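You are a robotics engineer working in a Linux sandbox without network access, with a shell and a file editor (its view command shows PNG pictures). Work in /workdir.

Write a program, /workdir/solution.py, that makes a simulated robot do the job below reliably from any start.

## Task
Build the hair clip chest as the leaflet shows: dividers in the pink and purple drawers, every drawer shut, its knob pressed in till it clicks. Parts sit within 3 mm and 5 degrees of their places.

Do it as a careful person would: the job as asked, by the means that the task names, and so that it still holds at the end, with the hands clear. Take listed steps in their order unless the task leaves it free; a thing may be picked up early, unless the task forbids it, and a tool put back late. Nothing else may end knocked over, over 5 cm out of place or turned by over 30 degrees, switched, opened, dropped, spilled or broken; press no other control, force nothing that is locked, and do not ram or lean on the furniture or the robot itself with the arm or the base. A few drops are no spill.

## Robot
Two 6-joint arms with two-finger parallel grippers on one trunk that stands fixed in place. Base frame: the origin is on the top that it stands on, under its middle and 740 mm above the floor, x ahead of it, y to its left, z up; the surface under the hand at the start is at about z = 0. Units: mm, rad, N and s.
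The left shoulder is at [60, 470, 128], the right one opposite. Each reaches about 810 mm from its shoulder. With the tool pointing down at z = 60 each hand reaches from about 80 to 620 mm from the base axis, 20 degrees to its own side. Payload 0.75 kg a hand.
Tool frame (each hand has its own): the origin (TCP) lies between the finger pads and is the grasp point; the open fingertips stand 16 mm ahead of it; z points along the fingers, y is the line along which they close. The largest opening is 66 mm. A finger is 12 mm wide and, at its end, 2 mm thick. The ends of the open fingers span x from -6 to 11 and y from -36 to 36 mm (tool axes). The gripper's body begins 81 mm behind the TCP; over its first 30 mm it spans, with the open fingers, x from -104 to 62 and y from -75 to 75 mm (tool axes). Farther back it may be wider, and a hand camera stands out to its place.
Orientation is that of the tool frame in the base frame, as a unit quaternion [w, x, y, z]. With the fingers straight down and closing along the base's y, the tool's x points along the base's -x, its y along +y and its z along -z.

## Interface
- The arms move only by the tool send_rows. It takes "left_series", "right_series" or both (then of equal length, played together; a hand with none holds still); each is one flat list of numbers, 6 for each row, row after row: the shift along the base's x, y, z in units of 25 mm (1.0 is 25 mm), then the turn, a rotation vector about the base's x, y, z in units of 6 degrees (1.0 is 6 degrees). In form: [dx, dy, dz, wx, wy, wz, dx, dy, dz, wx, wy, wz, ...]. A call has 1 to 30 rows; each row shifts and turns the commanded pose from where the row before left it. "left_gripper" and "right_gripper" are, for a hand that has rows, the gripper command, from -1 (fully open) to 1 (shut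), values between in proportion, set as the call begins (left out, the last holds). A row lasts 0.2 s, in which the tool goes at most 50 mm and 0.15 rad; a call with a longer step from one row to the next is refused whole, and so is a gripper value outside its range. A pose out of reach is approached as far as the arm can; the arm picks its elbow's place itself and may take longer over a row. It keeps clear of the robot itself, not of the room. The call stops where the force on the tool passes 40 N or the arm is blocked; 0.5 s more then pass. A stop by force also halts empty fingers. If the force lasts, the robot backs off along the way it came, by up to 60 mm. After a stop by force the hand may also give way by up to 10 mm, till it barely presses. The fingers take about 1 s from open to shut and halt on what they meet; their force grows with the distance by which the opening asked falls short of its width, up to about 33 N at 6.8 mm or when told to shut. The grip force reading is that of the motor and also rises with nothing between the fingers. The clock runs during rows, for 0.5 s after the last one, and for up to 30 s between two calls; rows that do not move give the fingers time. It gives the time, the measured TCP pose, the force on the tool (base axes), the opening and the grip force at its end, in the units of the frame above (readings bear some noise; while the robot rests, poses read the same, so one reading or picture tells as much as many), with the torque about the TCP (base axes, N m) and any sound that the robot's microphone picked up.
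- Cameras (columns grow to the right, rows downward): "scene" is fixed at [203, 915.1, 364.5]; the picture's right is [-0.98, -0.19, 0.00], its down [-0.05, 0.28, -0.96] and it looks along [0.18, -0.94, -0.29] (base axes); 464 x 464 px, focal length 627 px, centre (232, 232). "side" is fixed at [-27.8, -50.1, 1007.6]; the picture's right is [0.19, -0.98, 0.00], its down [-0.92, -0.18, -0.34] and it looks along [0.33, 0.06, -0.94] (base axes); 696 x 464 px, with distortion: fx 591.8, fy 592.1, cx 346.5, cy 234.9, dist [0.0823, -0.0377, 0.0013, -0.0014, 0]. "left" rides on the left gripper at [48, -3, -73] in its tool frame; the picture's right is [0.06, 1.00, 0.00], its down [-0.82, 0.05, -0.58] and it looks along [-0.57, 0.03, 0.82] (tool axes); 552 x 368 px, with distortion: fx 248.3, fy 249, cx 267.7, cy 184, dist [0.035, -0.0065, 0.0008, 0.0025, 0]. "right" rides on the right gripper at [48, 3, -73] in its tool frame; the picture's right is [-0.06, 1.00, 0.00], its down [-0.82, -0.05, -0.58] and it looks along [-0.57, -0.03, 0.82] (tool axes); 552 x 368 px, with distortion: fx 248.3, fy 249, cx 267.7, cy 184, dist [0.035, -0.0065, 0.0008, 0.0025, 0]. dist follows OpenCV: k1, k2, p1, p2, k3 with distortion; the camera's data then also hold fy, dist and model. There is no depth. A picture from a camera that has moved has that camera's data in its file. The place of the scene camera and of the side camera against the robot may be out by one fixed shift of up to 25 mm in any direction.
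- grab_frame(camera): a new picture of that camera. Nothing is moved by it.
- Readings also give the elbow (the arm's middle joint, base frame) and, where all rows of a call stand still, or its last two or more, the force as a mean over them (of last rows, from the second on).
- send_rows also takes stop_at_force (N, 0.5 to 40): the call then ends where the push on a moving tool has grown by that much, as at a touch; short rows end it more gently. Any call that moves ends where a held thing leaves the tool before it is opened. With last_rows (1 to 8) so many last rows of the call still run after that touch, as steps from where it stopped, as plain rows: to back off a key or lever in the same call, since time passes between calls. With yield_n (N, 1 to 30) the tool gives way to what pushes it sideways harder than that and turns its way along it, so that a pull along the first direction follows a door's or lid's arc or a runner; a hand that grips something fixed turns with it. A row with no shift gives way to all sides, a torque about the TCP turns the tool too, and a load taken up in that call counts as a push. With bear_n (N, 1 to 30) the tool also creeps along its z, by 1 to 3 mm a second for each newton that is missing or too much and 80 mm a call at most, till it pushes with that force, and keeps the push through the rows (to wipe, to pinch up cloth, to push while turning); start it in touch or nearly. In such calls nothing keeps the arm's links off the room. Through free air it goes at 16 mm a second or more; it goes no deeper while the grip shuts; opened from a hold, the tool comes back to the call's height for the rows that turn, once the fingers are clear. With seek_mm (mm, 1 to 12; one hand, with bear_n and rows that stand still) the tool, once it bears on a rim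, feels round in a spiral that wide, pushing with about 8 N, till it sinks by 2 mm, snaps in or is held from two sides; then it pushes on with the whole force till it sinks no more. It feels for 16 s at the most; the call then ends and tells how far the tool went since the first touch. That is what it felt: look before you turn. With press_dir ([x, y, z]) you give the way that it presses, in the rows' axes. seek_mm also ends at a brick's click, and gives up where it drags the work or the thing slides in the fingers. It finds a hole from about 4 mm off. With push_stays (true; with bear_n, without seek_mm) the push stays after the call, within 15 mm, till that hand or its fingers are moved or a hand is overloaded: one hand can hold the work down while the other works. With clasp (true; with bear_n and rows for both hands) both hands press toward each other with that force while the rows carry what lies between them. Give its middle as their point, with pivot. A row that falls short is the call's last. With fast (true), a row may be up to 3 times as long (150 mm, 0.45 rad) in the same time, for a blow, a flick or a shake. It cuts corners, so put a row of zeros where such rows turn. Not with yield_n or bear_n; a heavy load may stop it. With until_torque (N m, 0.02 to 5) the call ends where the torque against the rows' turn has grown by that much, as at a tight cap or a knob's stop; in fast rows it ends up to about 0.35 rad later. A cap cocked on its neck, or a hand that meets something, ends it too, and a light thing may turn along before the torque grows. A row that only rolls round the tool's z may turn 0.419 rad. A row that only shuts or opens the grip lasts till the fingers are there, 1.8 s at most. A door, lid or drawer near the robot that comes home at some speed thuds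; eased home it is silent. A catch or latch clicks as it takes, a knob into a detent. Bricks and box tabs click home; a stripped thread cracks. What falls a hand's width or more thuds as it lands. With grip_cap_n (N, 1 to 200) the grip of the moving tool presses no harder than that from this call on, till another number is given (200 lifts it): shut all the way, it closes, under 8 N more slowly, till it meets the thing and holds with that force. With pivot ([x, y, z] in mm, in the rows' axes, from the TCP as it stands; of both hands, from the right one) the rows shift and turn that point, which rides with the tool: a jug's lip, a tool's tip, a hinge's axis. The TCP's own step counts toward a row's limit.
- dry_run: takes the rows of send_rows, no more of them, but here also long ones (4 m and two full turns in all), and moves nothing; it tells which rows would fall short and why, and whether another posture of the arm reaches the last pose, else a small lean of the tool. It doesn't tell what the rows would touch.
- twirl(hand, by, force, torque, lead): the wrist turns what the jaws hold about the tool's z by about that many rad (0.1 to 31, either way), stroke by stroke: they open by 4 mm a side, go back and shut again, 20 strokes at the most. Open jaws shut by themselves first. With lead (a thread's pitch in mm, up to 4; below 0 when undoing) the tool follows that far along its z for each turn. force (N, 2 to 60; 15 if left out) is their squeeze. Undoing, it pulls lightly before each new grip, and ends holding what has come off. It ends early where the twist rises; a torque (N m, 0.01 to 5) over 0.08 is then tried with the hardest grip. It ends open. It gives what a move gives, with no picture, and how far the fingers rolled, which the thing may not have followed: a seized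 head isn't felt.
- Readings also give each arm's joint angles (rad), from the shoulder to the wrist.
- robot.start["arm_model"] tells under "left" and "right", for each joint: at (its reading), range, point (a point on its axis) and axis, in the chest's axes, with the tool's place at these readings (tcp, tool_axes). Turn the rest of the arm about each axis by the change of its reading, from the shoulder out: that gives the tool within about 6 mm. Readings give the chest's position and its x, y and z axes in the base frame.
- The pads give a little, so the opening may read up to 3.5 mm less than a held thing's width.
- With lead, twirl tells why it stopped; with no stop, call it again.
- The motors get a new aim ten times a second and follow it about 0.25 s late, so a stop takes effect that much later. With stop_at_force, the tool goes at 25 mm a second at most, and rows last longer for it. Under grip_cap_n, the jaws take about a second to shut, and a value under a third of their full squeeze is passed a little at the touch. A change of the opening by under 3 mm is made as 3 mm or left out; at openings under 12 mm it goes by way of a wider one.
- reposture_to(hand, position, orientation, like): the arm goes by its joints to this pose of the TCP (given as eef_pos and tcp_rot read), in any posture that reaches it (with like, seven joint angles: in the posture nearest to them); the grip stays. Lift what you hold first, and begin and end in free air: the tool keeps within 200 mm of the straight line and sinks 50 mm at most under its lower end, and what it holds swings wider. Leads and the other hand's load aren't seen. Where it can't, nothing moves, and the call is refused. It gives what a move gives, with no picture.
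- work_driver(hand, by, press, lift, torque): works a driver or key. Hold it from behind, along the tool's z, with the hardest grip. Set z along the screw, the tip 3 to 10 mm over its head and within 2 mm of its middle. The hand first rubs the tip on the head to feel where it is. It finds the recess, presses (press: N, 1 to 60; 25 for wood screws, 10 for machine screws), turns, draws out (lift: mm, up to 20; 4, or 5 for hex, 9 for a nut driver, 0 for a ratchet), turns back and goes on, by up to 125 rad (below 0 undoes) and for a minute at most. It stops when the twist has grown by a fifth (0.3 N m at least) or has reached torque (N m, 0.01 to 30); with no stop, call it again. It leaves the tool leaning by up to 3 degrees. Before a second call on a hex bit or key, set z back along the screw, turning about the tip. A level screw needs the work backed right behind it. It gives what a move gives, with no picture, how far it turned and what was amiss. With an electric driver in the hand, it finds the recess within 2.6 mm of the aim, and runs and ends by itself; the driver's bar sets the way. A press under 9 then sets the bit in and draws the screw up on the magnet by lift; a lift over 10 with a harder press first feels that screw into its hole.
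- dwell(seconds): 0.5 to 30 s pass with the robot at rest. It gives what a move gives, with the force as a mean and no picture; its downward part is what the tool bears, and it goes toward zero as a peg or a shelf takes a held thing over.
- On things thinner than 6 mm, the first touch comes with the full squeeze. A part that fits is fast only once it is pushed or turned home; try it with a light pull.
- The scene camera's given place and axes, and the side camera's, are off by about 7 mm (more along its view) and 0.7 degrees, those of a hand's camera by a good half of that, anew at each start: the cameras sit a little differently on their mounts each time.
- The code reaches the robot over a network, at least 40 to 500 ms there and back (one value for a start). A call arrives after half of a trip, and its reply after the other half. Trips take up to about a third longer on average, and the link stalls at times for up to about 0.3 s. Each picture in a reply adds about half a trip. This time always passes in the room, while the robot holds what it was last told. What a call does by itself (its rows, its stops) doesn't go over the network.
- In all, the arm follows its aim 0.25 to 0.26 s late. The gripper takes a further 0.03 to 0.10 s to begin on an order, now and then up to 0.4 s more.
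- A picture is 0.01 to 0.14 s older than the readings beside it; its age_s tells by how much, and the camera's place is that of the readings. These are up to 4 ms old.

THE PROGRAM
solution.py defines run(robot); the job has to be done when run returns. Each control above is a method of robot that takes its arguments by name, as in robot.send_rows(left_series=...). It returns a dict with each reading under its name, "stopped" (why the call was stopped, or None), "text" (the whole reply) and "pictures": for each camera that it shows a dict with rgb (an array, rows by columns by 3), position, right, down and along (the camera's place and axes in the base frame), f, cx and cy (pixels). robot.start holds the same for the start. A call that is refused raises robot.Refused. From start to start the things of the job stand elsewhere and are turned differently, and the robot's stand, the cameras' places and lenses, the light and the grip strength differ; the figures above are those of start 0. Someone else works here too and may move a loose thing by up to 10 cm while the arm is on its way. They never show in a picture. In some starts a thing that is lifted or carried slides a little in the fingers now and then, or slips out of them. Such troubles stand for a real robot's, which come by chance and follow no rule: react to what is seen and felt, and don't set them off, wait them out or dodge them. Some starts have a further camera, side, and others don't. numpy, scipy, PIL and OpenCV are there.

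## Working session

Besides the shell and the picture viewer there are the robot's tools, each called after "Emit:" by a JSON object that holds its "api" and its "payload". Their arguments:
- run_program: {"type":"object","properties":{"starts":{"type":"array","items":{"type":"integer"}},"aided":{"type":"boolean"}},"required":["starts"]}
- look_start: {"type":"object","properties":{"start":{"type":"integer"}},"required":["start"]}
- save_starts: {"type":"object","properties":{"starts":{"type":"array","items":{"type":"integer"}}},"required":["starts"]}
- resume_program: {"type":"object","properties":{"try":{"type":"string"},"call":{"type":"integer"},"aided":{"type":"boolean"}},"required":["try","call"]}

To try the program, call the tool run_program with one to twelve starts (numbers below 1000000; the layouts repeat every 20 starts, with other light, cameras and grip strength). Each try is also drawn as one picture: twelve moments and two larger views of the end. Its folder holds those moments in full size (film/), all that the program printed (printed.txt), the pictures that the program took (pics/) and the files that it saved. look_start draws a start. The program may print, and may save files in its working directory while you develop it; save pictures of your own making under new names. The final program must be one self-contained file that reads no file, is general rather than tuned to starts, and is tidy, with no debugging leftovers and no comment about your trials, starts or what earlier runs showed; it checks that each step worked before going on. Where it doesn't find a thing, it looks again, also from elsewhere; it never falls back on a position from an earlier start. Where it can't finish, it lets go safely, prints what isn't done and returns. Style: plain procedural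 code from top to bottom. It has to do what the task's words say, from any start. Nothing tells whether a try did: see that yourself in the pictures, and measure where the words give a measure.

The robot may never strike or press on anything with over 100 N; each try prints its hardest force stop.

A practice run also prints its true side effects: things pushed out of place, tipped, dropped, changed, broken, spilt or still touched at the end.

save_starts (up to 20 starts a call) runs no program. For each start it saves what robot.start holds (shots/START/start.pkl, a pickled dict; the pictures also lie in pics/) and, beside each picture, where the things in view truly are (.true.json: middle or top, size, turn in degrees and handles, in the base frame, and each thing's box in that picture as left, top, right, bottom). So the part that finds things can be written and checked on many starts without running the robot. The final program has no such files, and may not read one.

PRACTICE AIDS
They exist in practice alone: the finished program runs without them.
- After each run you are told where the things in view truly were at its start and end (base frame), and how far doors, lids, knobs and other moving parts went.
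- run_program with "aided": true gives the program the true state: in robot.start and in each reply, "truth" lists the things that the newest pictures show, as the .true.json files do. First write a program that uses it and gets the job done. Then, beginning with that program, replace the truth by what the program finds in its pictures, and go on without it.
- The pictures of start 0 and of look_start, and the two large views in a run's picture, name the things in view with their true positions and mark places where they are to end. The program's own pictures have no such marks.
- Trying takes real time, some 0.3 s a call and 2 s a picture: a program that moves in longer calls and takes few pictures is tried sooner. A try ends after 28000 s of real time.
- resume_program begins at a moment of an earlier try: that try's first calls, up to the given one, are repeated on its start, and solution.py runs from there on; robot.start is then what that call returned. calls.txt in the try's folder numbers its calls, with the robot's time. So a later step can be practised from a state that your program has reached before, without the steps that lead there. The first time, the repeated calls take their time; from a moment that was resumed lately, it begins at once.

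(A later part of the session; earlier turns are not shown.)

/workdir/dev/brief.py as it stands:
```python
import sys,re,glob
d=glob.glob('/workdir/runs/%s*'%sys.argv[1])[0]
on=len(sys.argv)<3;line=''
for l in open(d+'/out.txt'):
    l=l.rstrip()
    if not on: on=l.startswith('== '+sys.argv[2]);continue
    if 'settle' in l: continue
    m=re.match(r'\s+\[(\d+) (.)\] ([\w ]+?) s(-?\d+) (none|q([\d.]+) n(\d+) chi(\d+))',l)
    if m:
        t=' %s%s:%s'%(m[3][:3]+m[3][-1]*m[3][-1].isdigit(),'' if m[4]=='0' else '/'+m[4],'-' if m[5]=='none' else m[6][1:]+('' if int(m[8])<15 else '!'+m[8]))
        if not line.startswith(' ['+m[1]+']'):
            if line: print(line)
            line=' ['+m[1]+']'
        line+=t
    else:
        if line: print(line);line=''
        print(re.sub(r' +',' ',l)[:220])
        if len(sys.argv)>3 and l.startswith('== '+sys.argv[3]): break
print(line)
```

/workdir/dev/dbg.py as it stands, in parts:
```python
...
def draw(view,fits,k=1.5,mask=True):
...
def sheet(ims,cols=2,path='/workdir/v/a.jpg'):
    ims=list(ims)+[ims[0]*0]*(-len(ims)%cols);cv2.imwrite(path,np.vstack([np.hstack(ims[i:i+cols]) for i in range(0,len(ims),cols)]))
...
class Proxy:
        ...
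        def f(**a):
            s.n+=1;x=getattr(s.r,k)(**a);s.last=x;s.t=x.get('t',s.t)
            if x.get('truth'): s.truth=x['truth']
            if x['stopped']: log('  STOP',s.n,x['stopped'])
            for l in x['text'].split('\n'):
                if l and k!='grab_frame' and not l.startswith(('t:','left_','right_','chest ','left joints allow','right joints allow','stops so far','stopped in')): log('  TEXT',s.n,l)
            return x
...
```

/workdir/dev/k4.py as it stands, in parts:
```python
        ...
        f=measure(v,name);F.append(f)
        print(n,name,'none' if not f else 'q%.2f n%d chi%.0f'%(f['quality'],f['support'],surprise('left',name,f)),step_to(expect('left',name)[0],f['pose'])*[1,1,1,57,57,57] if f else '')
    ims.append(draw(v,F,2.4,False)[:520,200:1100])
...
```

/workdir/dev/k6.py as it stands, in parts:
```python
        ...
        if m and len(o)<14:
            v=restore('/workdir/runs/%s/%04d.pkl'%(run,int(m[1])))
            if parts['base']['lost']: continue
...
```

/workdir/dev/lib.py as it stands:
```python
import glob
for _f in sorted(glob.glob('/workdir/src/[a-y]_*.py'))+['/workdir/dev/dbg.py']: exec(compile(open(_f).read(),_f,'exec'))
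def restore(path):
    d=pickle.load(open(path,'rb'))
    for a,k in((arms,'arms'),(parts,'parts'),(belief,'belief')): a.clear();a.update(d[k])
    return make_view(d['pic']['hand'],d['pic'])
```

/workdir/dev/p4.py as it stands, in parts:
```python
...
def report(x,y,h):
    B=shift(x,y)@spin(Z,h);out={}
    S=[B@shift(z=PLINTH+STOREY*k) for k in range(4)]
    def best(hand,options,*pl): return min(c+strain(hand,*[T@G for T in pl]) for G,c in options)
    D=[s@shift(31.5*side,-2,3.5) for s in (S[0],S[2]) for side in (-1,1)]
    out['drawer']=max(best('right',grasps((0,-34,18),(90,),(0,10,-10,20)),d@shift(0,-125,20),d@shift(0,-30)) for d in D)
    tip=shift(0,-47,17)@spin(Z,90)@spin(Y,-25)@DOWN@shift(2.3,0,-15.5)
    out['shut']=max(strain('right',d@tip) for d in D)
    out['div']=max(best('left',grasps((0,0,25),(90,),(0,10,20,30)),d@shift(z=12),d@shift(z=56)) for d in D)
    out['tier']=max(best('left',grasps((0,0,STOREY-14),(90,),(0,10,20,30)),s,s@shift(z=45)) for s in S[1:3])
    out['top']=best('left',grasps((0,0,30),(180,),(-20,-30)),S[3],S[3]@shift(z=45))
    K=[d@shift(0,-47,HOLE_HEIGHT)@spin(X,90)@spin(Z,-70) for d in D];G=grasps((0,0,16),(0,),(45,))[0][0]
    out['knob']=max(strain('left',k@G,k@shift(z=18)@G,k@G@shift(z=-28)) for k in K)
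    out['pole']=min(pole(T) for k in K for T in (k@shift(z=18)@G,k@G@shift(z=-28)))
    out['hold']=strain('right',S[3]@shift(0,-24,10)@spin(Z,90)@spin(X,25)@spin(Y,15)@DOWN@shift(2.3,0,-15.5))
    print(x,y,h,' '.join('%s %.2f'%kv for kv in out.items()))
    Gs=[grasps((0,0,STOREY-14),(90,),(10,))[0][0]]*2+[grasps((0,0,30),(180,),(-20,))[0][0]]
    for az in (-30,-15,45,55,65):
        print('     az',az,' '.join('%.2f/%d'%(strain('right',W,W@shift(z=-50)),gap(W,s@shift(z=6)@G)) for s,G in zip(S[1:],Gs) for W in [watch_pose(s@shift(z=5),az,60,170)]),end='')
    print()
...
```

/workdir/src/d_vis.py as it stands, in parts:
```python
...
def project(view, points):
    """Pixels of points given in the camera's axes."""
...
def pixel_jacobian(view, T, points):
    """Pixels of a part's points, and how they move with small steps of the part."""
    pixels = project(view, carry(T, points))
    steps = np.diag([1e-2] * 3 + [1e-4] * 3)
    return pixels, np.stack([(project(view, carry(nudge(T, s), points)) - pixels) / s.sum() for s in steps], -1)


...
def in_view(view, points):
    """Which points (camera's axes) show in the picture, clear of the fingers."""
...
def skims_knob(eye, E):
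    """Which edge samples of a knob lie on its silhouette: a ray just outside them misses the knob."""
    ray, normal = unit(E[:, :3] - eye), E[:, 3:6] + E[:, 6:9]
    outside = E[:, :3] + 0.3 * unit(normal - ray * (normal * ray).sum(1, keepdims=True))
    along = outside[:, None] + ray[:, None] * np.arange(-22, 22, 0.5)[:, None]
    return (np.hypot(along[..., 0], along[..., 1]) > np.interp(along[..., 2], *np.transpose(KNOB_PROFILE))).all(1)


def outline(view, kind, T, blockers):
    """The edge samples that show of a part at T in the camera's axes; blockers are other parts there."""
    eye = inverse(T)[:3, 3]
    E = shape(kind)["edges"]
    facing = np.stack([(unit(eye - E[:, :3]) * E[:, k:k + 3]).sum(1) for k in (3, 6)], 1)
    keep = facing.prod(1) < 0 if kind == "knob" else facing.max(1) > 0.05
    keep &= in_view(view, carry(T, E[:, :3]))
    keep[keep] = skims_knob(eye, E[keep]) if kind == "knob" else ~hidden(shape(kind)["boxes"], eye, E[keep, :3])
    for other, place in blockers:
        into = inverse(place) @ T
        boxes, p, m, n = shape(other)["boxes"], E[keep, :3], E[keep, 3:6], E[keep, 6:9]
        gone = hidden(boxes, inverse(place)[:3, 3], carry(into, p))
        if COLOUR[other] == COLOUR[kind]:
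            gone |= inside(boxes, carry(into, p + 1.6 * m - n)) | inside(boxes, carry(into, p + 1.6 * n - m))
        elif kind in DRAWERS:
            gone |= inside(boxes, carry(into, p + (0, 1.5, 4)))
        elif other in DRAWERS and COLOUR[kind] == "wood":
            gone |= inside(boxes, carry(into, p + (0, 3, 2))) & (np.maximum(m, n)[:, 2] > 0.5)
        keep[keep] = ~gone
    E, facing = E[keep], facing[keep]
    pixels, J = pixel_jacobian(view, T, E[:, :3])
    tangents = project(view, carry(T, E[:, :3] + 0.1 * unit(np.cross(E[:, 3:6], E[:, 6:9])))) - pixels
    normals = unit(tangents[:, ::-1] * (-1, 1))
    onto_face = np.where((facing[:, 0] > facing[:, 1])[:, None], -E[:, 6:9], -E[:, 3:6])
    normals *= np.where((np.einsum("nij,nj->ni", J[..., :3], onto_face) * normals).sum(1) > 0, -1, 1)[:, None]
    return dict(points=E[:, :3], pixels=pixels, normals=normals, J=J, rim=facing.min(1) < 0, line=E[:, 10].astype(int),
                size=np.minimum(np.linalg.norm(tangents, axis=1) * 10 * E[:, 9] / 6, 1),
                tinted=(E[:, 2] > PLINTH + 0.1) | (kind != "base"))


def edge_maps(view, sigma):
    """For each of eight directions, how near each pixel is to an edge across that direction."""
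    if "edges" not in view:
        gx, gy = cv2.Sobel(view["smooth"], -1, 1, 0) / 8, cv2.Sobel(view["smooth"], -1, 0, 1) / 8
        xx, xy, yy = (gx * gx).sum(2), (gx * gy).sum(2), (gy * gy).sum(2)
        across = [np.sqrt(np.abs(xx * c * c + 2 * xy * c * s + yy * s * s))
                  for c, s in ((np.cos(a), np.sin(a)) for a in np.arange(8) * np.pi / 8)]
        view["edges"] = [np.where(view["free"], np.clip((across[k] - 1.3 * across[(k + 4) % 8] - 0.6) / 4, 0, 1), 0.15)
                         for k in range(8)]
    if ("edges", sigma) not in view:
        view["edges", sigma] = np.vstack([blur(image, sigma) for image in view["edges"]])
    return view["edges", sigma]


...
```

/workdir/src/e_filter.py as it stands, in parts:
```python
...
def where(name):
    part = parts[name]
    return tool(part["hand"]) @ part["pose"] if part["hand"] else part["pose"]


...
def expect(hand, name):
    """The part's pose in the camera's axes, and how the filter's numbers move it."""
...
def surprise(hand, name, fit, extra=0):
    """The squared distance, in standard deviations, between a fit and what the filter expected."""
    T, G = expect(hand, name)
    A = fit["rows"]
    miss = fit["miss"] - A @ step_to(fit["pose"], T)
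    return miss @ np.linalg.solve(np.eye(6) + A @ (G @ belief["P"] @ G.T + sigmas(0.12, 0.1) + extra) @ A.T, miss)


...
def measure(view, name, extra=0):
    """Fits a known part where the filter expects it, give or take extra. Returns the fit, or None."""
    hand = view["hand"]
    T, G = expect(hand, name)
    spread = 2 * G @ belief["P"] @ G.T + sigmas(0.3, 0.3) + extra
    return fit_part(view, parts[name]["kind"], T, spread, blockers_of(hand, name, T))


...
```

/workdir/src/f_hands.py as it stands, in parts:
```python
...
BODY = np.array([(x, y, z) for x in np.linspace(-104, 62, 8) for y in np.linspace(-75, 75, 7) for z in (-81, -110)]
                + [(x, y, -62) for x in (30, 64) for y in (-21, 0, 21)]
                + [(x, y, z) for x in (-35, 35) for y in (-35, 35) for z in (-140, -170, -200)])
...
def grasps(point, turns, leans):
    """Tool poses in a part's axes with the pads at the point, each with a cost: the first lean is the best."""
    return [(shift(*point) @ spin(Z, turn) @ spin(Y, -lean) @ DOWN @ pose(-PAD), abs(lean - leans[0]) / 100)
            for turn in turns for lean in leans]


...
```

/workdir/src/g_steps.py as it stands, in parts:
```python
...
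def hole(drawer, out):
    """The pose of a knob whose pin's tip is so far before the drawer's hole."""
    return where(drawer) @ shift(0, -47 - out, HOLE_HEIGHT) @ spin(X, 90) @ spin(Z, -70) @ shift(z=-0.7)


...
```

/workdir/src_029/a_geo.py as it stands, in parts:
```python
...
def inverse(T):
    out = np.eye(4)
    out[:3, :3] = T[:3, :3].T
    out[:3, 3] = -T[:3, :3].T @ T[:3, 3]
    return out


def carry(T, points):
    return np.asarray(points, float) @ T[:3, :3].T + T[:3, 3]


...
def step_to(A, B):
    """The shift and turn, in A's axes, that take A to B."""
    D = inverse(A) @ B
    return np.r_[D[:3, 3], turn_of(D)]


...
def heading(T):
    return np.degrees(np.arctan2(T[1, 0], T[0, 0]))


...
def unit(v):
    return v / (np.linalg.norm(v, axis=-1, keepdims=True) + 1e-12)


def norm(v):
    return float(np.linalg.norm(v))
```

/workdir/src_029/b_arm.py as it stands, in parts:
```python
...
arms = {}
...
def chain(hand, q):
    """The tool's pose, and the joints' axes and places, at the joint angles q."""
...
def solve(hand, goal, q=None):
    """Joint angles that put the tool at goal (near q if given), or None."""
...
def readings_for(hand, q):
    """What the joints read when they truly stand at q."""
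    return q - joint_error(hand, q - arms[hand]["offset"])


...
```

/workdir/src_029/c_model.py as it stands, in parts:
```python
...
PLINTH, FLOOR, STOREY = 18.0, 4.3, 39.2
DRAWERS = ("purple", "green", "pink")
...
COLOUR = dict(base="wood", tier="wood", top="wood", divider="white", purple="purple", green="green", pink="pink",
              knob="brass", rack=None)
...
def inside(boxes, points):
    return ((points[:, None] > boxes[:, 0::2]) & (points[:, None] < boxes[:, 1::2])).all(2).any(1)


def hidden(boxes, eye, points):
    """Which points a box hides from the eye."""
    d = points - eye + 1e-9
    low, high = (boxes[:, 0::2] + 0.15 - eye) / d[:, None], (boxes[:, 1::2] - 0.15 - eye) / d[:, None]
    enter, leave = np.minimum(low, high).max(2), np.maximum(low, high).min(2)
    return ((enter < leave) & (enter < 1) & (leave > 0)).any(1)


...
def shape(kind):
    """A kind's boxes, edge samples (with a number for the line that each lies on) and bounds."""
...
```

```bash
cd /workdir; for s in 21 22 31 34 37; do echo $s; grep -B4 -m1 "TROUBLE .* is not where" <(tac runs/035_start$s/out.txt | head -60 | tac) | cut -c1-130; done
```

```text
21
  pick miss top [ 0.08  0.9  -0.15  0.14 -0.01 -0.05]
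    [457 r] tier 2 s0 q0.66 n91 chi45 [ 0.18  8.29 -0.63  0.22 -0.35 -0.47]
    [457 r] tier 2 s3 q0.66 n89 chi45 [ 0.09  8.45 -0.7   0.24 -0.32 -0.43]
    [457 r] tier 2 s9 q0.66 n88 chi45 [ 0.08  8.47 -0.7   0.24 -0.32 -0.42]
TROUBLE tier 2 is not where it was
22
  pick miss tier 1 [ 0.41  0.23  0.12  0.06 -0.08 -0.13]
    [212 r] base s0 q0.48 n85 chi1 [-1.39 -1.79 -0.29 -0.12 -0.01  0.25]
    [212 r] base s3 q0.48 n85 chi1 [-1.37 -1.82 -0.27 -0.11 -0.01  0.25]
    [212 r] base s9 q0.48 n85 chi1 [-1.37 -1.82 -0.26 -0.11 -0.01  0.25]
TROUBLE base is not where it was
31
    [358 l] tier 2 s0 q0.81 n83 chi0 [ 0.02  0.45 -0.08 -0.03 -0.02  0.05]
    [359 r] tier 1 s0 q0.44 n69 chi11 [ 0.16 -0.4   0.07  0.09  0.36 -0.23]
    [359 r] tier 1 s3 q0.44 n69 chi12 [ 0.27 -0.55  0.22  0.14  0.35 -0.24]
    [359 r] tier 1 s9 q0.44 n70 chi14 [ 0.32 -0.63  0.33  0.18  0.35 -0.22]
TROUBLE tier 1 is not where it was
34
    [160 l] tier 1 s0 q0.87 n90 chi0 [-0.32  0.09  0.19  0.01 -0.05 -0.04]
    [161 r] base s0 q0.49 n73 chi10 [-0.55 -0.09  0.74  0.17  0.51 -0.04]
    [161 r] base s3 q0.49 n73 chi12 [-0.59 -0.04  0.76  0.21  0.54 -0.04]
    [161 r] base s9 q0.48 n72 chi10 [-0.56 -0.06  0.7   0.18  0.49 -0.04]
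TROUBLE base is not where it was
37
  pick miss tier 1 [-0.5  -0.17  0.11 -0.18 -0.22 -0.18]
    [203 r] base s0 q0.48 n90 chi9 [ 0.14 -1.95 -0.75 -0.12  0.29  0.33]
    [203 r] base s3 q0.48 n93 chi10 [ 0.15 -1.98 -0.69 -0.13  0.31  0.34]
    [203 r] base s9 q0.48 n92 chi10 [ 0.17 -2.02 -0.71 -0.12  0.29  0.34]
TROUBLE base is not where it was
```

```bash
cd /workdir && cat > dev/mshow.py <<'E'
import sys,glob,cv2,numpy as np
ims=[]
for a in sys.argv[1:]:
    r,n=a.split(':');d=glob.glob('/workdir/runs/%s*'%r)[0]
    im=cv2.resize(cv2.imread('%s/%04d.jpg'%(d,int(n))),None,fx=.9,fy=.9,interpolation=cv2.INTER_AREA)
    cv2.putText(im,a,(5,485),0,.6,(255,255,255),2);ims.append(im)
ims+=[ims[0]*0]*(len(ims)%2)
cv2.imwrite('/workdir/v/a.jpg',np.vstack([np.hstack(ims[i:i+2]) for i in range(0,len(ims),2)]))
E
python3 dev/mshow.py 035_start21:457 035_start22:212 035_start31:359 035_start34:161
```

```text
(no output)
```

View /workdir/v/a.jpg

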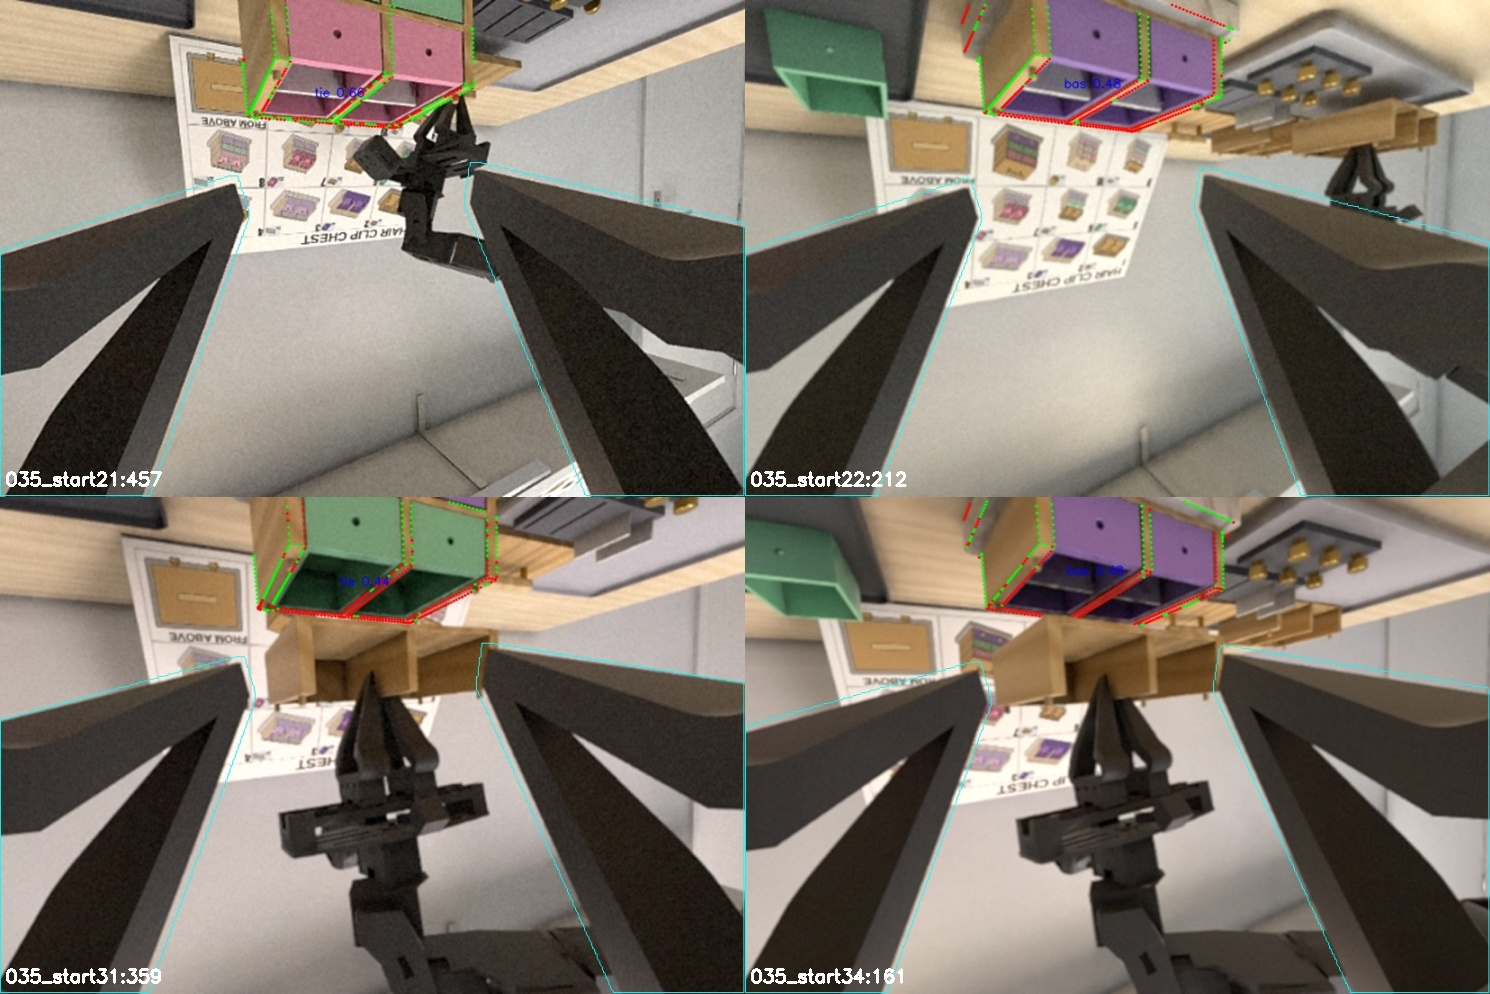

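```bash
cd /workdir && python3 dev/brief.py 035_start21 21 | cut -c1-150 | head -60; echo ------; python3 dev/brief.py 035_start23 27 | cut -c1-250 | head -60
```

```text
 [352] div1/-1:.86 div2/-1:.87
 [354] div2:.95
 [357] div2:.96
 pick miss divider 2 [ 0.52 0.04 -0.26 -0.13 -0.01 -0.18]
 [363] tie2:.80 pin1:.88 div2:.85
 [365] tie2:.78 pin1:.88 div2:.82
 before [0.17 0.26 3.02] [ 0.15 -0.19 0.08] [0. 0. 0.]
 pressed [-0.24 0.34 0. ]
 [373] tie2:.80 pin1:.90 div2:.85
 before [0.92 0.64 2.46] [ 0.15 -0.22 0.05] [0. 0. 0.]
 pressed [-1.36 -0.24 -5.29]
 [380] pin1:.82 div2:.87
 before [-0.01 0.42 2.73] [ 0.41 -0.44 -0.11] [0. 0. 0.]
 pressed [-0.99 -0.16 -5.89]
 in [-1.19 -1.18 21.29]
== 22 put_divider divider 2 at call 388 t=772 cpu=35
 [390] tie2:.81 pin1:.86!30
 moved pink 1 0
 [390] div2:.87
 end True [ 0.3 0.41 -0.4 ] [ 0.24 -0.64 -0.38]
== 23 seat_divider None at call 390 t=774 cpu=35
 [393] div1/-1:.86
 [395] div1:.94
 [398] div1:.92
 pick miss divider 1 [ 0.49 -0.09 -0.05 0.56 0.14 -0.66]
 [406] tie2:.77 pin2:.79 div1:.79
 [408] tie2:.76 pin2:.69 div1:.79
 before [-0.57 -0.22 2.84] [-0.02 0.07 0.13] [0. 0. 0.]
 pressed [ 0.32 -0.09 -6.23]
 [415] pin2:.84 div1:.82
 before [-0.04 0.73 2.69] [ 0.15 0.24 -0.37] [0. 0. 0.]
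 pressed [ 0.28 -0.59 -5.11]
 in [-0.57 -1.18 15.97]
== 24 put_divider divider 1 at call 423 t=838 cpu=37
 [425] tie2:.86!39
 moved tier 2 0
 [425] pin2:.79!70
 moved pink 2 1
 [425] div1:.72
 end True [ 0.19 -5.31 5.46] [-0.09 0.14 0.07]
 touch 4.6627909584590554
TROUBLE divider 1 does not stand in its slot
 [436] tie2:.83!47
 moved tier 2 2
 [436] pin2:.68 div1:.71!107 div1/3:.73!118 div1/9:.73!119
 moved divider 1 4
 end True [-0. -0.09 5.61] [-0.52 0.09 0. ]
 touch 1.6074650280215792
== 25 seat_divider None at call 441 t=869 cpu=38
 [444] top/-1:.86
 [446] top:.96
 [449] top:.95
 pick miss top [ 0.08 0.9 -0.15 0.14 -0.01 -0.05]
 [457] tie2:.66!45 tie2/3:.66!45 tie2/9:.66!45
TROUBLE tier 2 is not where it was
 [465] tie2:.63!44 tie2/3:.63!46 tie2/9:.64!46
TROUBLE tier 2 is not where it was
 [473] tie2:.63!43 tie2/3:.63!43 tie2/9:.62!44
TROUBLE tier 2 is not where it was
 [481] tie2:.63!41 tie2/3:.63!42 tie2/9:.62!43
------
 [477] top:.92!16
 held [ 8.8 0.77 2.59 0.01 0.01 -0.01] [-0.5, 0.4, 17.3]
 [484] kno1/-1:.92 kno3/-1:.93 kno4/-1:.92 kno5/-1:.93 kno6/-1:.89
 [487] kno4:.81
 [490] kno4:.83
 pick miss knob 4 [ 0.65 -0.45 -0.32 -0.04 -0.25 0.03]
 TEXT 495 left hand out of reach, approached as far as the arm can: row 7 (row 7: the arm would meet the robot's body; short by 18.0 mm and 0.0 rad)
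TROUBLE the arm fell short
 TEXT 497 left hand out of reach, approached as far as the arm can: row 1 (row 1: the arm would meet the robot's body; short by 9.0 mm and 0.017 rad)
 [507] kno1/-1:.93 kno2/-1:.87 kno3/-1:.92 kno4/-1:.92 kno5/-1:.91 kno6/-1:.83
 [510] kno5:.88
 [513] kno5:.93
 pick miss knob 5 [ 0.14 -0.36 0.55 0.12 -0.31 -0.25]
 TEXT 523 left hand out of reach, approached as far as the arm can: row 7 (row 7: the arm would meet the robot's body; short by 11.0 mm and 0.0 rad)
TROUBLE the arm fell short
 [535] kno1/-1:.95 kno2/-1:.93 kno3/-1:.92 kno4/-1:.91 kno5/-1:.83 kno6/-1:.79
 [537] kno1:.79
 [540] kno1:.75
 pick miss knob 1 [ 0.47 -0.21 0.03 -0.23 -0.03 0.18]
 TEXT 550 left hand out of reach, approached as far as the arm can: row 7 (row 7: the arm would meet the robot's body; short by 17.0 mm and 0.0 rad)
TROUBLE the arm fell short
 TEXT 552 left hand out of reach, approached as far as the arm can: row 1 (row 1: the arm would meet the robot's body; short by 12.0 mm and 0.017 rad)
 [562] kno1/-1:.92 kno2/-1:.92 kno3/-1:.91 kno4/-1:.94 kno5/-1:.78 kno6/-1:.72
 [564] kno2:.77
 [567] kno2:.88
 pick miss knob 2 [-0.55 0.5 -0.51 0.37 -0.2 -0.31]
 TEXT 573 left hand out of reach, approached as far as the arm can: row 7 (row 7: the arm would meet the robot's body; short by 15.0 mm and 0.0 rad)
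TROUBLE the arm fell short
 TEXT 575 left hand out of reach, approached as far as the arm can: row 1 (row 1: the arm would meet the robot's body; short by 10.0 mm and 0.017 rad)
 [585] kno2/-1:.85 kno4/-1:.91 kno5/-1:.89
 [587] kno2:.87
 [590] kno2:.74
 pick miss knob 2 [-4.24 3.69 6.9 -1.16 0.12 -0.66]
TROUBLE the grip on knob 2 failed
== 29 clear_hands None at call 604 t=1206 cpu=58
```

```bash
cd /workdir && python3 dev/mshow.py 035_start21:415 035_start21:425 035_start21:436 035_start22:202 2>/dev/null || python3 dev/mshow.py 035_start21:415 035_start21:425 035_start21:436; grep -A12 "in \[-0.57" runs/035_start21/out.txt | cut -c1-120;  grep "\[436" runs/035_start21/out.txt; python3 dev/brief.py 035_start22 7 9 | tail -22
```

```text
  in [-0.57 -1.18 15.97]
== 24 put_divider divider 1 at call 423 t=838 cpu=37
    [425 l] tier 2 s0 q0.86 n147 chi39 [ 1.69 -0.64 -0.28 -0.02  0.13  0.04]
    moved tier 2 0
    [425 l] pink 2 s0 q0.79 n100 chi70 [ 1.73 -1.25 -0.43 -0.43  0.17 -0.06]
    moved pink 2 1
    [425 l] divider 1 s0 q0.72 n52 chi13 [ 0.26 -6.75  4.33 -0.77  0.22  0.06]
  end True [ 0.19 -5.31  5.46] [-0.09  0.14  0.07]
  touch 4.6627909584590554
TROUBLE divider 1 does not stand in its slot
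    [436 l] tier 2 s0 q0.83 n144 chi47 [-1.67  5.55  0.35  0.09  0.    0.07]
    moved tier 2 2
    [436 l] pink 2 s0 q0.68 n72 chi14 [ 1.52 -1.69 -0.4   0.02  0.31  0.05]
    [436 l] tier 2 s0 q0.83 n144 chi47 [-1.67  5.55  0.35  0.09  0.    0.07]
    [436 l] pink 2 s0 q0.68 n72 chi14 [ 1.52 -1.69 -0.4   0.02  0.31  0.05]
    [436 l] divider 1 s0 q0.71 n49 chi107 [ 0.36 -8.07  0.64  0.03  0.3   0.28]
    [436 l] divider 1 s3 q0.73 n51 chi118 [ 0.43 -8.78  0.98 -0.69 -0.08 -0.1 ]
    [436 l] divider 1 s9 q0.73 n51 chi119 [ 0.44 -8.87  1.02 -0.8  -0.13 -0.16]
 [169] bas:.87 pur2:.82!27
 moved purple 2 0
 [169] div4:.87
 [171] bas:.83 pur2:.81 div4:.92
 before [-0.06 -0.24 2.78] [ 0.35 -0.13 -0.14] [0. 0. 0.]
 pressed [-0.64 -0.47 -3.56]
 [173] pur2:.82 div4:.91
 before [-0.17 0.11 2.37] [ 0.36 -0.19 0.01] [0. 0. 0.]
 pressed [-0.98 -0.28 -7.92]
 in [-0.89 -0.62 15.18]
== 8 put_divider divider 4 at call 180 t=390 cpu=22
 [182] bas:.85!158
 moved base 1
 [182] pur2:.82 div4:.82!20
 end True [ 0.44 -2.01 5.23] [ 2.16 -0.39 -0.43]
 touch 3.0564463640793065
TROUBLE divider 4 does not stand in its slot
 [193] bas:.86 pur2:.83!20 div4:.91
 end True [-1.49 0.11 2.53] [ 1.43 -0.09 -0.27]
 touch 2.3265522221554846
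== 9 seat_divider None at call 198 t=423 cpu=23
```

View /workdir/v/a.jpg

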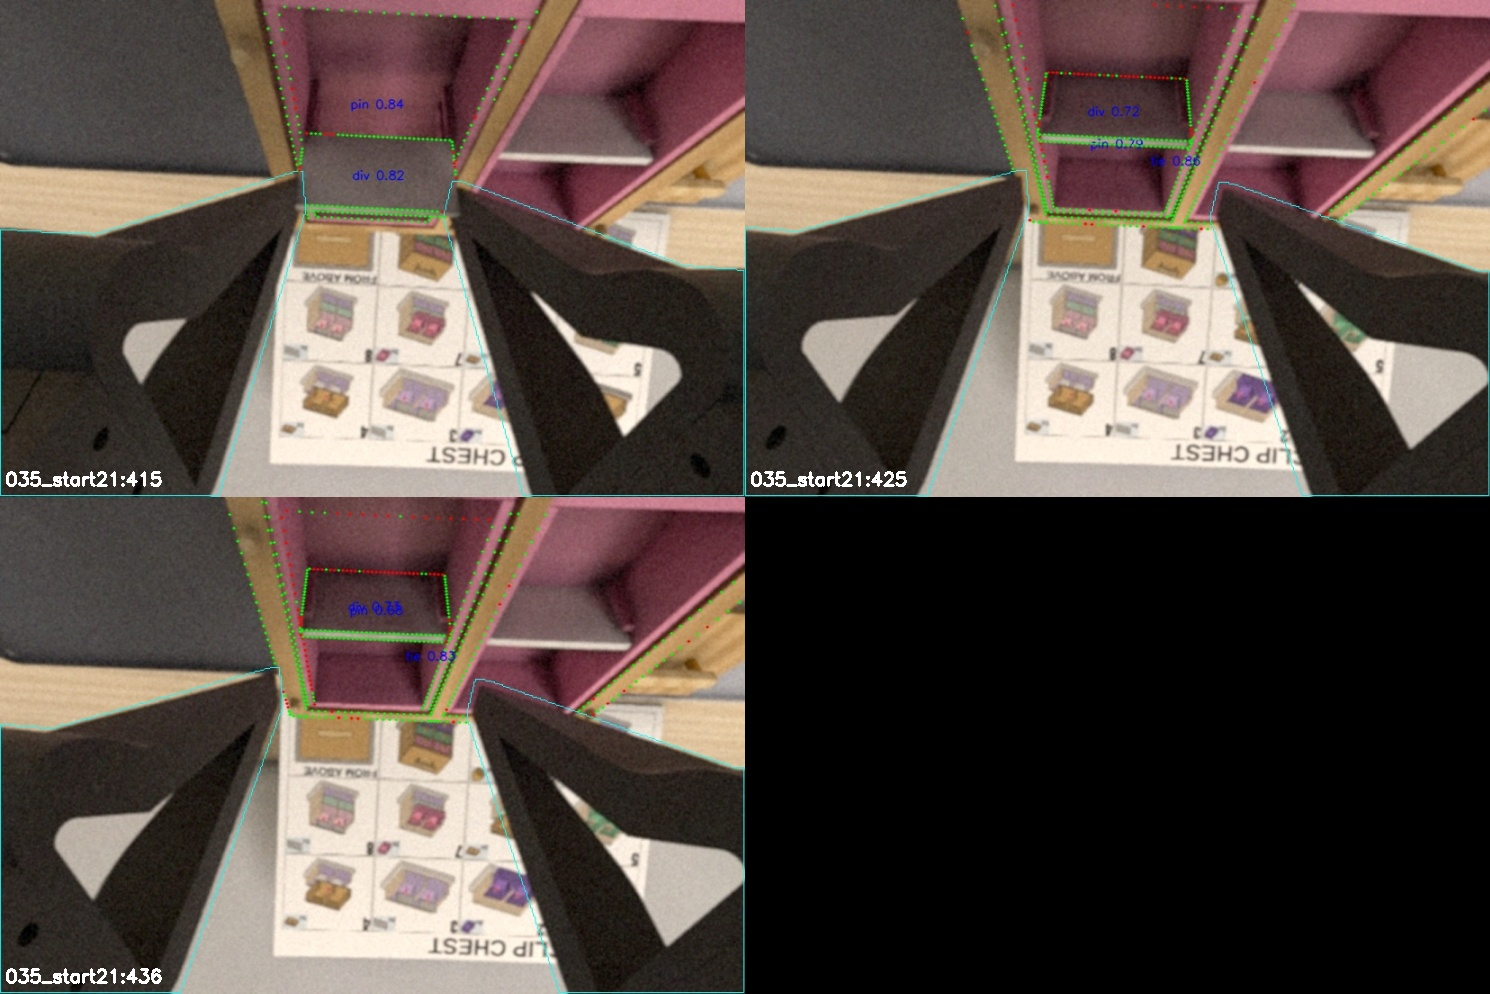

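```bash
cd /workdir && cat > dev/p6.py <<'E'
exec(open('/workdir/dev/lib.py').read())
import re
def clearance(T):
    q=readings_for('left',solve('left',T));p=carry(chain('left',q)[0],BODY);r=np.linalg.norm(p[:,:2],axis=1);k=r.argmin()
    return '%.0f z%.0f body%s true %.0f'%(r[k],p[k,2],BODY[k].round().astype(int).tolist(),np.linalg.norm(carry(T,BODY)[:,:2],axis=1).min())
for run,cp in (('035_start23',27),('029_start0',27),('029_start9',27),('029_start10',27),('032_start17',27)):
    d=pickle.load(open('/workdir/runs/%s/cp_%d.pk'%(run,cp),'rb'))
    for a,k in((arms,'arms'),(parts,'parts'),(belief,'belief')): a.clear();a.update(d[k])
    G=grasps((0,0,16),(0,),(45,))[0][0]
    print(run,where('base')[:3,3],round(heading(where('base'))),arms['left']['offset']*57.3,arms['left']['places'][0],arms['left']['trunk'])
    for dr in ('purple 1','purple 2'):
        print('  ',dr,where(dr)[:2,3],[clearance(hole(dr,o)@G) for o in (18,0)])
E
python3 dev/p6.py; grep -n "49[3-7] " runs/035_start23/calls.txt | head
```

```text
035_start23 [318.99   9.03   1.06] -89 [-1.79 -0.84  0.72  2.53  1.86 -0.99] [ 60. 470. -48.] 128
   purple 1 [316.76  40.29] ['60 z59 body[-104, 25, -110] true 73', '75 z167 body[-35, 35, -200] true 89']
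   purple 2 [318.04 -22.24] ['50 z167 body[-35, 35, -200] true 64', '67 z167 body[-35, 35, -200] true 82']
029_start0 [317.22  -0.15   0.44] -89 [-0.43 -0.39 -0.22  0.65  0.97  2.04] [ 60. 470. -48.] 128
   purple 1 [315.25  31.75] ['65 z165 body[-35, 35, -200] true 69', '80 z165 body[-35, 35, -200] true 85']
   purple 2 [316.41 -31.45] ['60 z166 body[-35, 35, -200] true 65', '77 z166 body[-35, 35, -200] true 82']
029_start9 [317.62   3.39   1.02] -89 [-1.16 -0.01 -0.13  1.5  -0.67  1.83] [ 60. 470. -48.] 128
   purple 1 [314.67  33.93] ['63 z160 body[-35, 35, -200] true 69', '77 z160 body[-35, 35, -200] true 84']
   purple 2 [316.7  -28.57] ['52 z160 body[-35, 35, -200] true 63', '69 z160 body[-35, 35, -200] true 80']
029_start10 [310.96 -43.87   0.9 ] -108 [ 0.32  0.11 -0.11 -1.6   1.19  0.99] [ 60. 470. -48.] 128
   purple 1 [318.21 -13.15] ['66 z75 body[-104, 75, -110] true 67', '84 z75 body[-104, 75, -110] true 85']
   purple 2 [300.02 -72.99] ['62 z168 body[-35, 35, -200] true 60', '78 z168 body[-35, 35, -200] true 76']
032_start17 [309.57 -36.83   0.67] -104 [ 1.54  0.62 -0.81 -3.72 -0.94 -1.96] [ 60. 470. -48.] 128
   purple 1 [316.31  -5.78] ['83 z82 body[-104, 75, -110] true 66', '100 z82 body[-104, 75, -110] true 84']
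   purple 2 [299.36 -67.17] ['68 z173 body[-35, 35, -200] true 53', '85 z173 body[-35, 35, -200] true 70']
493:493 926.9 s send_rows
494:494 933.7 s send_rows
495:495 935.7 s send_rows
496:496 937.4 s dwell
497:497 938.2 s send_rows
```

```bash
cd /workdir && sed -i 's/(90,),(0,10,20,30)),d@shift(z=12)/(90,),(0,10,20,30,40)),d@shift(z=12)/; s/for az in (-30,-15,45,55,65)/for az in (48,55,62,69)/; s/^for x,y,h in .*/for x,y,h in ((345,0,-90),(345,0,-95),(350,0,-90),(345,-20,-97),(335,-65,-113),(345,-65,-113),(340,-75,-117),(360,10,-85)): report(x,y,h)/' dev/p4.py && python3 dev/p4.py
```

```text
345 0 -90 drawer 0.10 shut 0.00 div 0.40 tier 0.20 top 0.00 knob 0.00 pole 84.86 hold 0.00
     az 48 inf/63 inf/63 inf/102     az 55 0.01/59 0.39/59 inf/100     az 62 0.00/60 0.00/60 0.00/100     az 69 0.00/65 0.00/65 0.00/98
345 0 -95 drawer 0.16 shut 0.00 div 0.32 tier 0.20 top 0.00 knob 0.00 pole 83.39 hold 0.00
     az 48 0.14/63 inf/63 inf/102     az 55 0.00/59 0.00/59 0.09/100     az 62 0.00/60 0.00/60 0.00/100     az 69 0.00/65 0.00/65 0.00/98
350 0 -90 drawer 0.11 shut 0.00 div 0.40 tier 0.20 top 0.00 knob 0.00 pole 89.78 hold 0.00
     az 48 inf/63 inf/63 inf/102     az 55 0.02/59 0.40/59 inf/100     az 62 0.00/60 0.00/60 0.00/100     az 69 0.00/65 0.00/65 0.00/98
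345 -20 -97 drawer 0.02 shut 0.00 div 0.40 tier 0.26 top 0.08 knob 0.00 pole 83.56 hold 0.00
     az 48 0.32/63 inf/63 inf/102     az 55 0.00/59 0.01/59 0.20/100     az 62 0.00/60 0.00/60 0.00/100     az 69 0.00/65 0.00/65 0.00/98
335 -65 -113 drawer 0.00 shut 0.00 div 0.40 tier 0.30 top inf knob 0.22 pole 87.09 hold 0.00
     az 48 0.00/63 0.00/63 0.00/102     az 55 0.00/59 0.00/59 0.00/100     az 62 0.00/60 0.00/60 0.00/100     az 69 0.00/65 0.00/65 0.00/98
345 -65 -113 drawer 0.00 shut 0.00 div 0.42 tier 0.32 top inf knob 0.28 pole 96.49 hold 0.00
     az 48 0.00/63 0.00/63 0.01/102     az 55 0.00/59 0.00/59 0.00/100     az 62 0.00/60 0.00/60 0.00/100     az 69 0.00/65 0.00/65 0.00/98
340 -75 -117 drawer 0.00 shut 0.00 div 0.41 tier 0.34 top inf knob 0.61 pole 90.36 hold 0.00
     az 48 0.00/63 0.00/63 0.00/102     az 55 0.00/59 0.00/59 0.00/100     az 62 0.00/60 0.00/60 0.00/100     az 69 0.00/65 0.00/65 0.00/98
360 10 -85 drawer 0.12 shut 0.00 div 0.41 tier 0.21 top 0.00 knob 0.00 pole 101.33 hold 0.00
     az 48 inf/63 inf/63 inf/102     az 55 0.27/59 inf/59 inf/100     az 62 0.00/60 0.03/60 0.27/100     az 69 0.00/65 0.00/65 0.00/98
```

```bash
cd /workdir && sed -i 's/(180,),(-20,-30))/(180,),(-20,-30,-40))/; s/(90,),(0,10,20,30)),s,s/(90,),(0,10,20,30,40)),s,s/; s/^for x,y,h in .*/for x,y,h in ((332,-65,-108),(330,-75,-111),(335,-55,-105),(338,-78,-105)): report(x,y,h)/' dev/p4.py && python3 dev/p4.py | grep -v az && python3 - <<'E'
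def sub(p,old,new):
    s=open(p).read();assert s.count(old)==1,(p,old[:60],s.count(old));open(p,'w').write(s.replace(old,new))
s=open('src/d_vis.py').read()
a=s.index('def outline(');b=s.index('def edge_maps(')
s=s[:a]+'''def outline(view, kind, T, blockers):
    """The edge samples that show of a part at T in the camera's axes; blockers are other parts there.

    A wooden edge counts only where a strip of its face, two pixels wide, shows with it.
    """
    eye, E, wooden = inverse(T)[:3, 3], shape(kind)["edges"], COLOUR[kind] == "wood"
    facing = np.stack([(unit(eye - E[:, :3]) * E[:, k:k + 3]).sum(1) for k in (3, 6)], 1)
    first = facing[:, :1] > facing[:, 1:]
    face, onto_face = np.where(first, E[:, 3:6], E[:, 6:9]), -np.where(first, E[:, 6:9], E[:, 3:6])
    strip = E[:, :3] + onto_face * (2 * np.linalg.norm(eye - E[:, :3], axis=1) / view["f"] / facing.max(1).clip(0.05))[:, None]
    keep = facing.prod(1) < 0 if kind == "knob" else facing.max(1) > 0.05
    keep &= in_view(view, carry(T, E[:, :3]))
    keep[keep] = skims_knob(eye, E[keep]) if kind == "knob" else ~hidden(shape(kind)["boxes"], eye, E[keep, :3])
    if wooden:
        keep &= inside(shape(kind)["boxes"], strip - 0.3 * face)
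    for other, place in blockers:
        into, boxes = inverse(place) @ T, shape(other)["boxes"]
        p, m, n = E[keep, :3], E[keep, 3:6], E[keep, 6:9]
        gone = hidden(boxes, inverse(place)[:3, 3], carry(into, p))
        if wooden:
            gone |= hidden(boxes, inverse(place)[:3, 3], carry(into, strip[keep]))
        if COLOUR[other] == COLOUR[kind]:
            gone |= inside(boxes, carry(into, p + 1.6 * m - n)) | inside(boxes, carry(into, p + 1.6 * n - m))
        elif kind in DRAWERS:
            gone |= inside(boxes, carry(into, p + (0, 1.5, 4)))
        elif wooden and other in DRAWERS:
            gone |= inside(boxes, carry(into, p + (0, 3, 2))) & (np.maximum(m, n)[:, 2] > 0.5)
        keep[keep] = ~gone
    E, facing, onto_face = E[keep], facing[keep], onto_face[keep]
    pixels, J = pixel_jacobian(view, T, E[:, :3])
    tangents = project(view, carry(T, E[:, :3] + 0.1 * unit(np.cross(E[:, 3:6], E[:, 6:9])))) - pixels
    normals = unit(tangents[:, ::-1] * (-1, 1))
    normals *= np.where((np.einsum("nij,nj->ni", J[..., :3], onto_face) * normals).sum(1) > 0, -1, 1)[:, None]
    return dict(points=E[:, :3], pixels=pixels, normals=normals, J=J, rim=facing.min(1) < 0, line=E[:, 10].astype(int),
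                size=np.minimum(np.linalg.norm(tangents, axis=1) * 10 * E[:, 9] / 6, 1),
                tinted=(E[:, 2] > PLINTH + 0.1) | (kind != "base"))


'''+s[b:]
open('src/d_vis.py','w').write(s)
E
cat > dev/k7.py <<'E'
exec(open('/workdir/dev/lib.py').read())
ims=[]
for a in sys.argv[1:]:
    r,n,*names=a.split(':');v=restore(glob.glob('/workdir/runs/%s*'%r)[0]+'/%04d.pkl'%int(n));F=[]
    for name in names:
        name=name.replace('_',' ');f=measure(v,name);F.append(f)
        print(a,name,'none' if not f else 'q%.2f n%d chi%.0f'%(f['quality'],f['support'],surprise(v['hand'],name,f)),step_to(expect(v['hand'],name)[0],f['pose'])*[1,1,1,57,57,57] if f else '')
    ims.append(draw(v,F,2.4,False)[:480,250:1050])
sheet(ims[:6])
E
python3 dev/k7.py 035_start21:457:tier_2 035_start22:212:base 035_start31:359:tier_1:tier_2 035_start34:161:base:tier_1 035_start37:203:base 029_start10:583:base
```

```text
332 -65 -108 drawer 0.00 shut 0.00 div 0.49 tier 0.34 top 0.20 knob 0.01 pole 78.27 hold 0.00
330 -75 -111 drawer 0.00 shut 0.00 div 0.53 tier 0.39 top 0.24 knob 0.06 pole 79.53 hold 0.00
335 -55 -105 drawer 0.00 shut 0.00 div 0.47 tier 0.31 top 0.19 knob 0.00 pole 78.35 hold 0.00
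338 -78 -105 drawer 0.00 shut 0.00 div inf tier 0.40 top 0.21 knob 0.00 pole 85.16 hold 0.00
035_start21:457:tier_2 tier 2 q0.71 n59 chi40 [ 0.27  7.79 -0.49  0.22 -0.38 -0.39]
035_start22:212:base base q0.63 n69 chi1 [-1.32 -1.83 -0.46 -0.17 -0.11  0.26]
035_start31:359:tier_1:tier_2 tier 1 q0.57 n51 chi10 [ 0.13 -0.33 -0.11 -0.04  0.36 -0.23]
035_start31:359:tier_1:tier_2 tier 2 q0.70 n99 chi6 [ 1.02  0.34 -0.05 -0.31 -0.3   0.06]
035_start34:161:base:tier_1 base q0.60 n61 chi1 [-0.22 -0.23 -0.21 -0.02  0.03 -0.01]
035_start34:161:base:tier_1 tier 1 q0.69 n99 chi1 [-0.48  0.62  0.04 -0.31  0.11  0.11]
035_start37:203:base base q0.62 n74 chi6 [ 0.29 -2.08 -1.1  -0.23  0.09  0.35]
029_start10:583:base base q0.56 n45 chi12 [-0.23  1.12  0.63  0.31 -0.05 -0.34]
```

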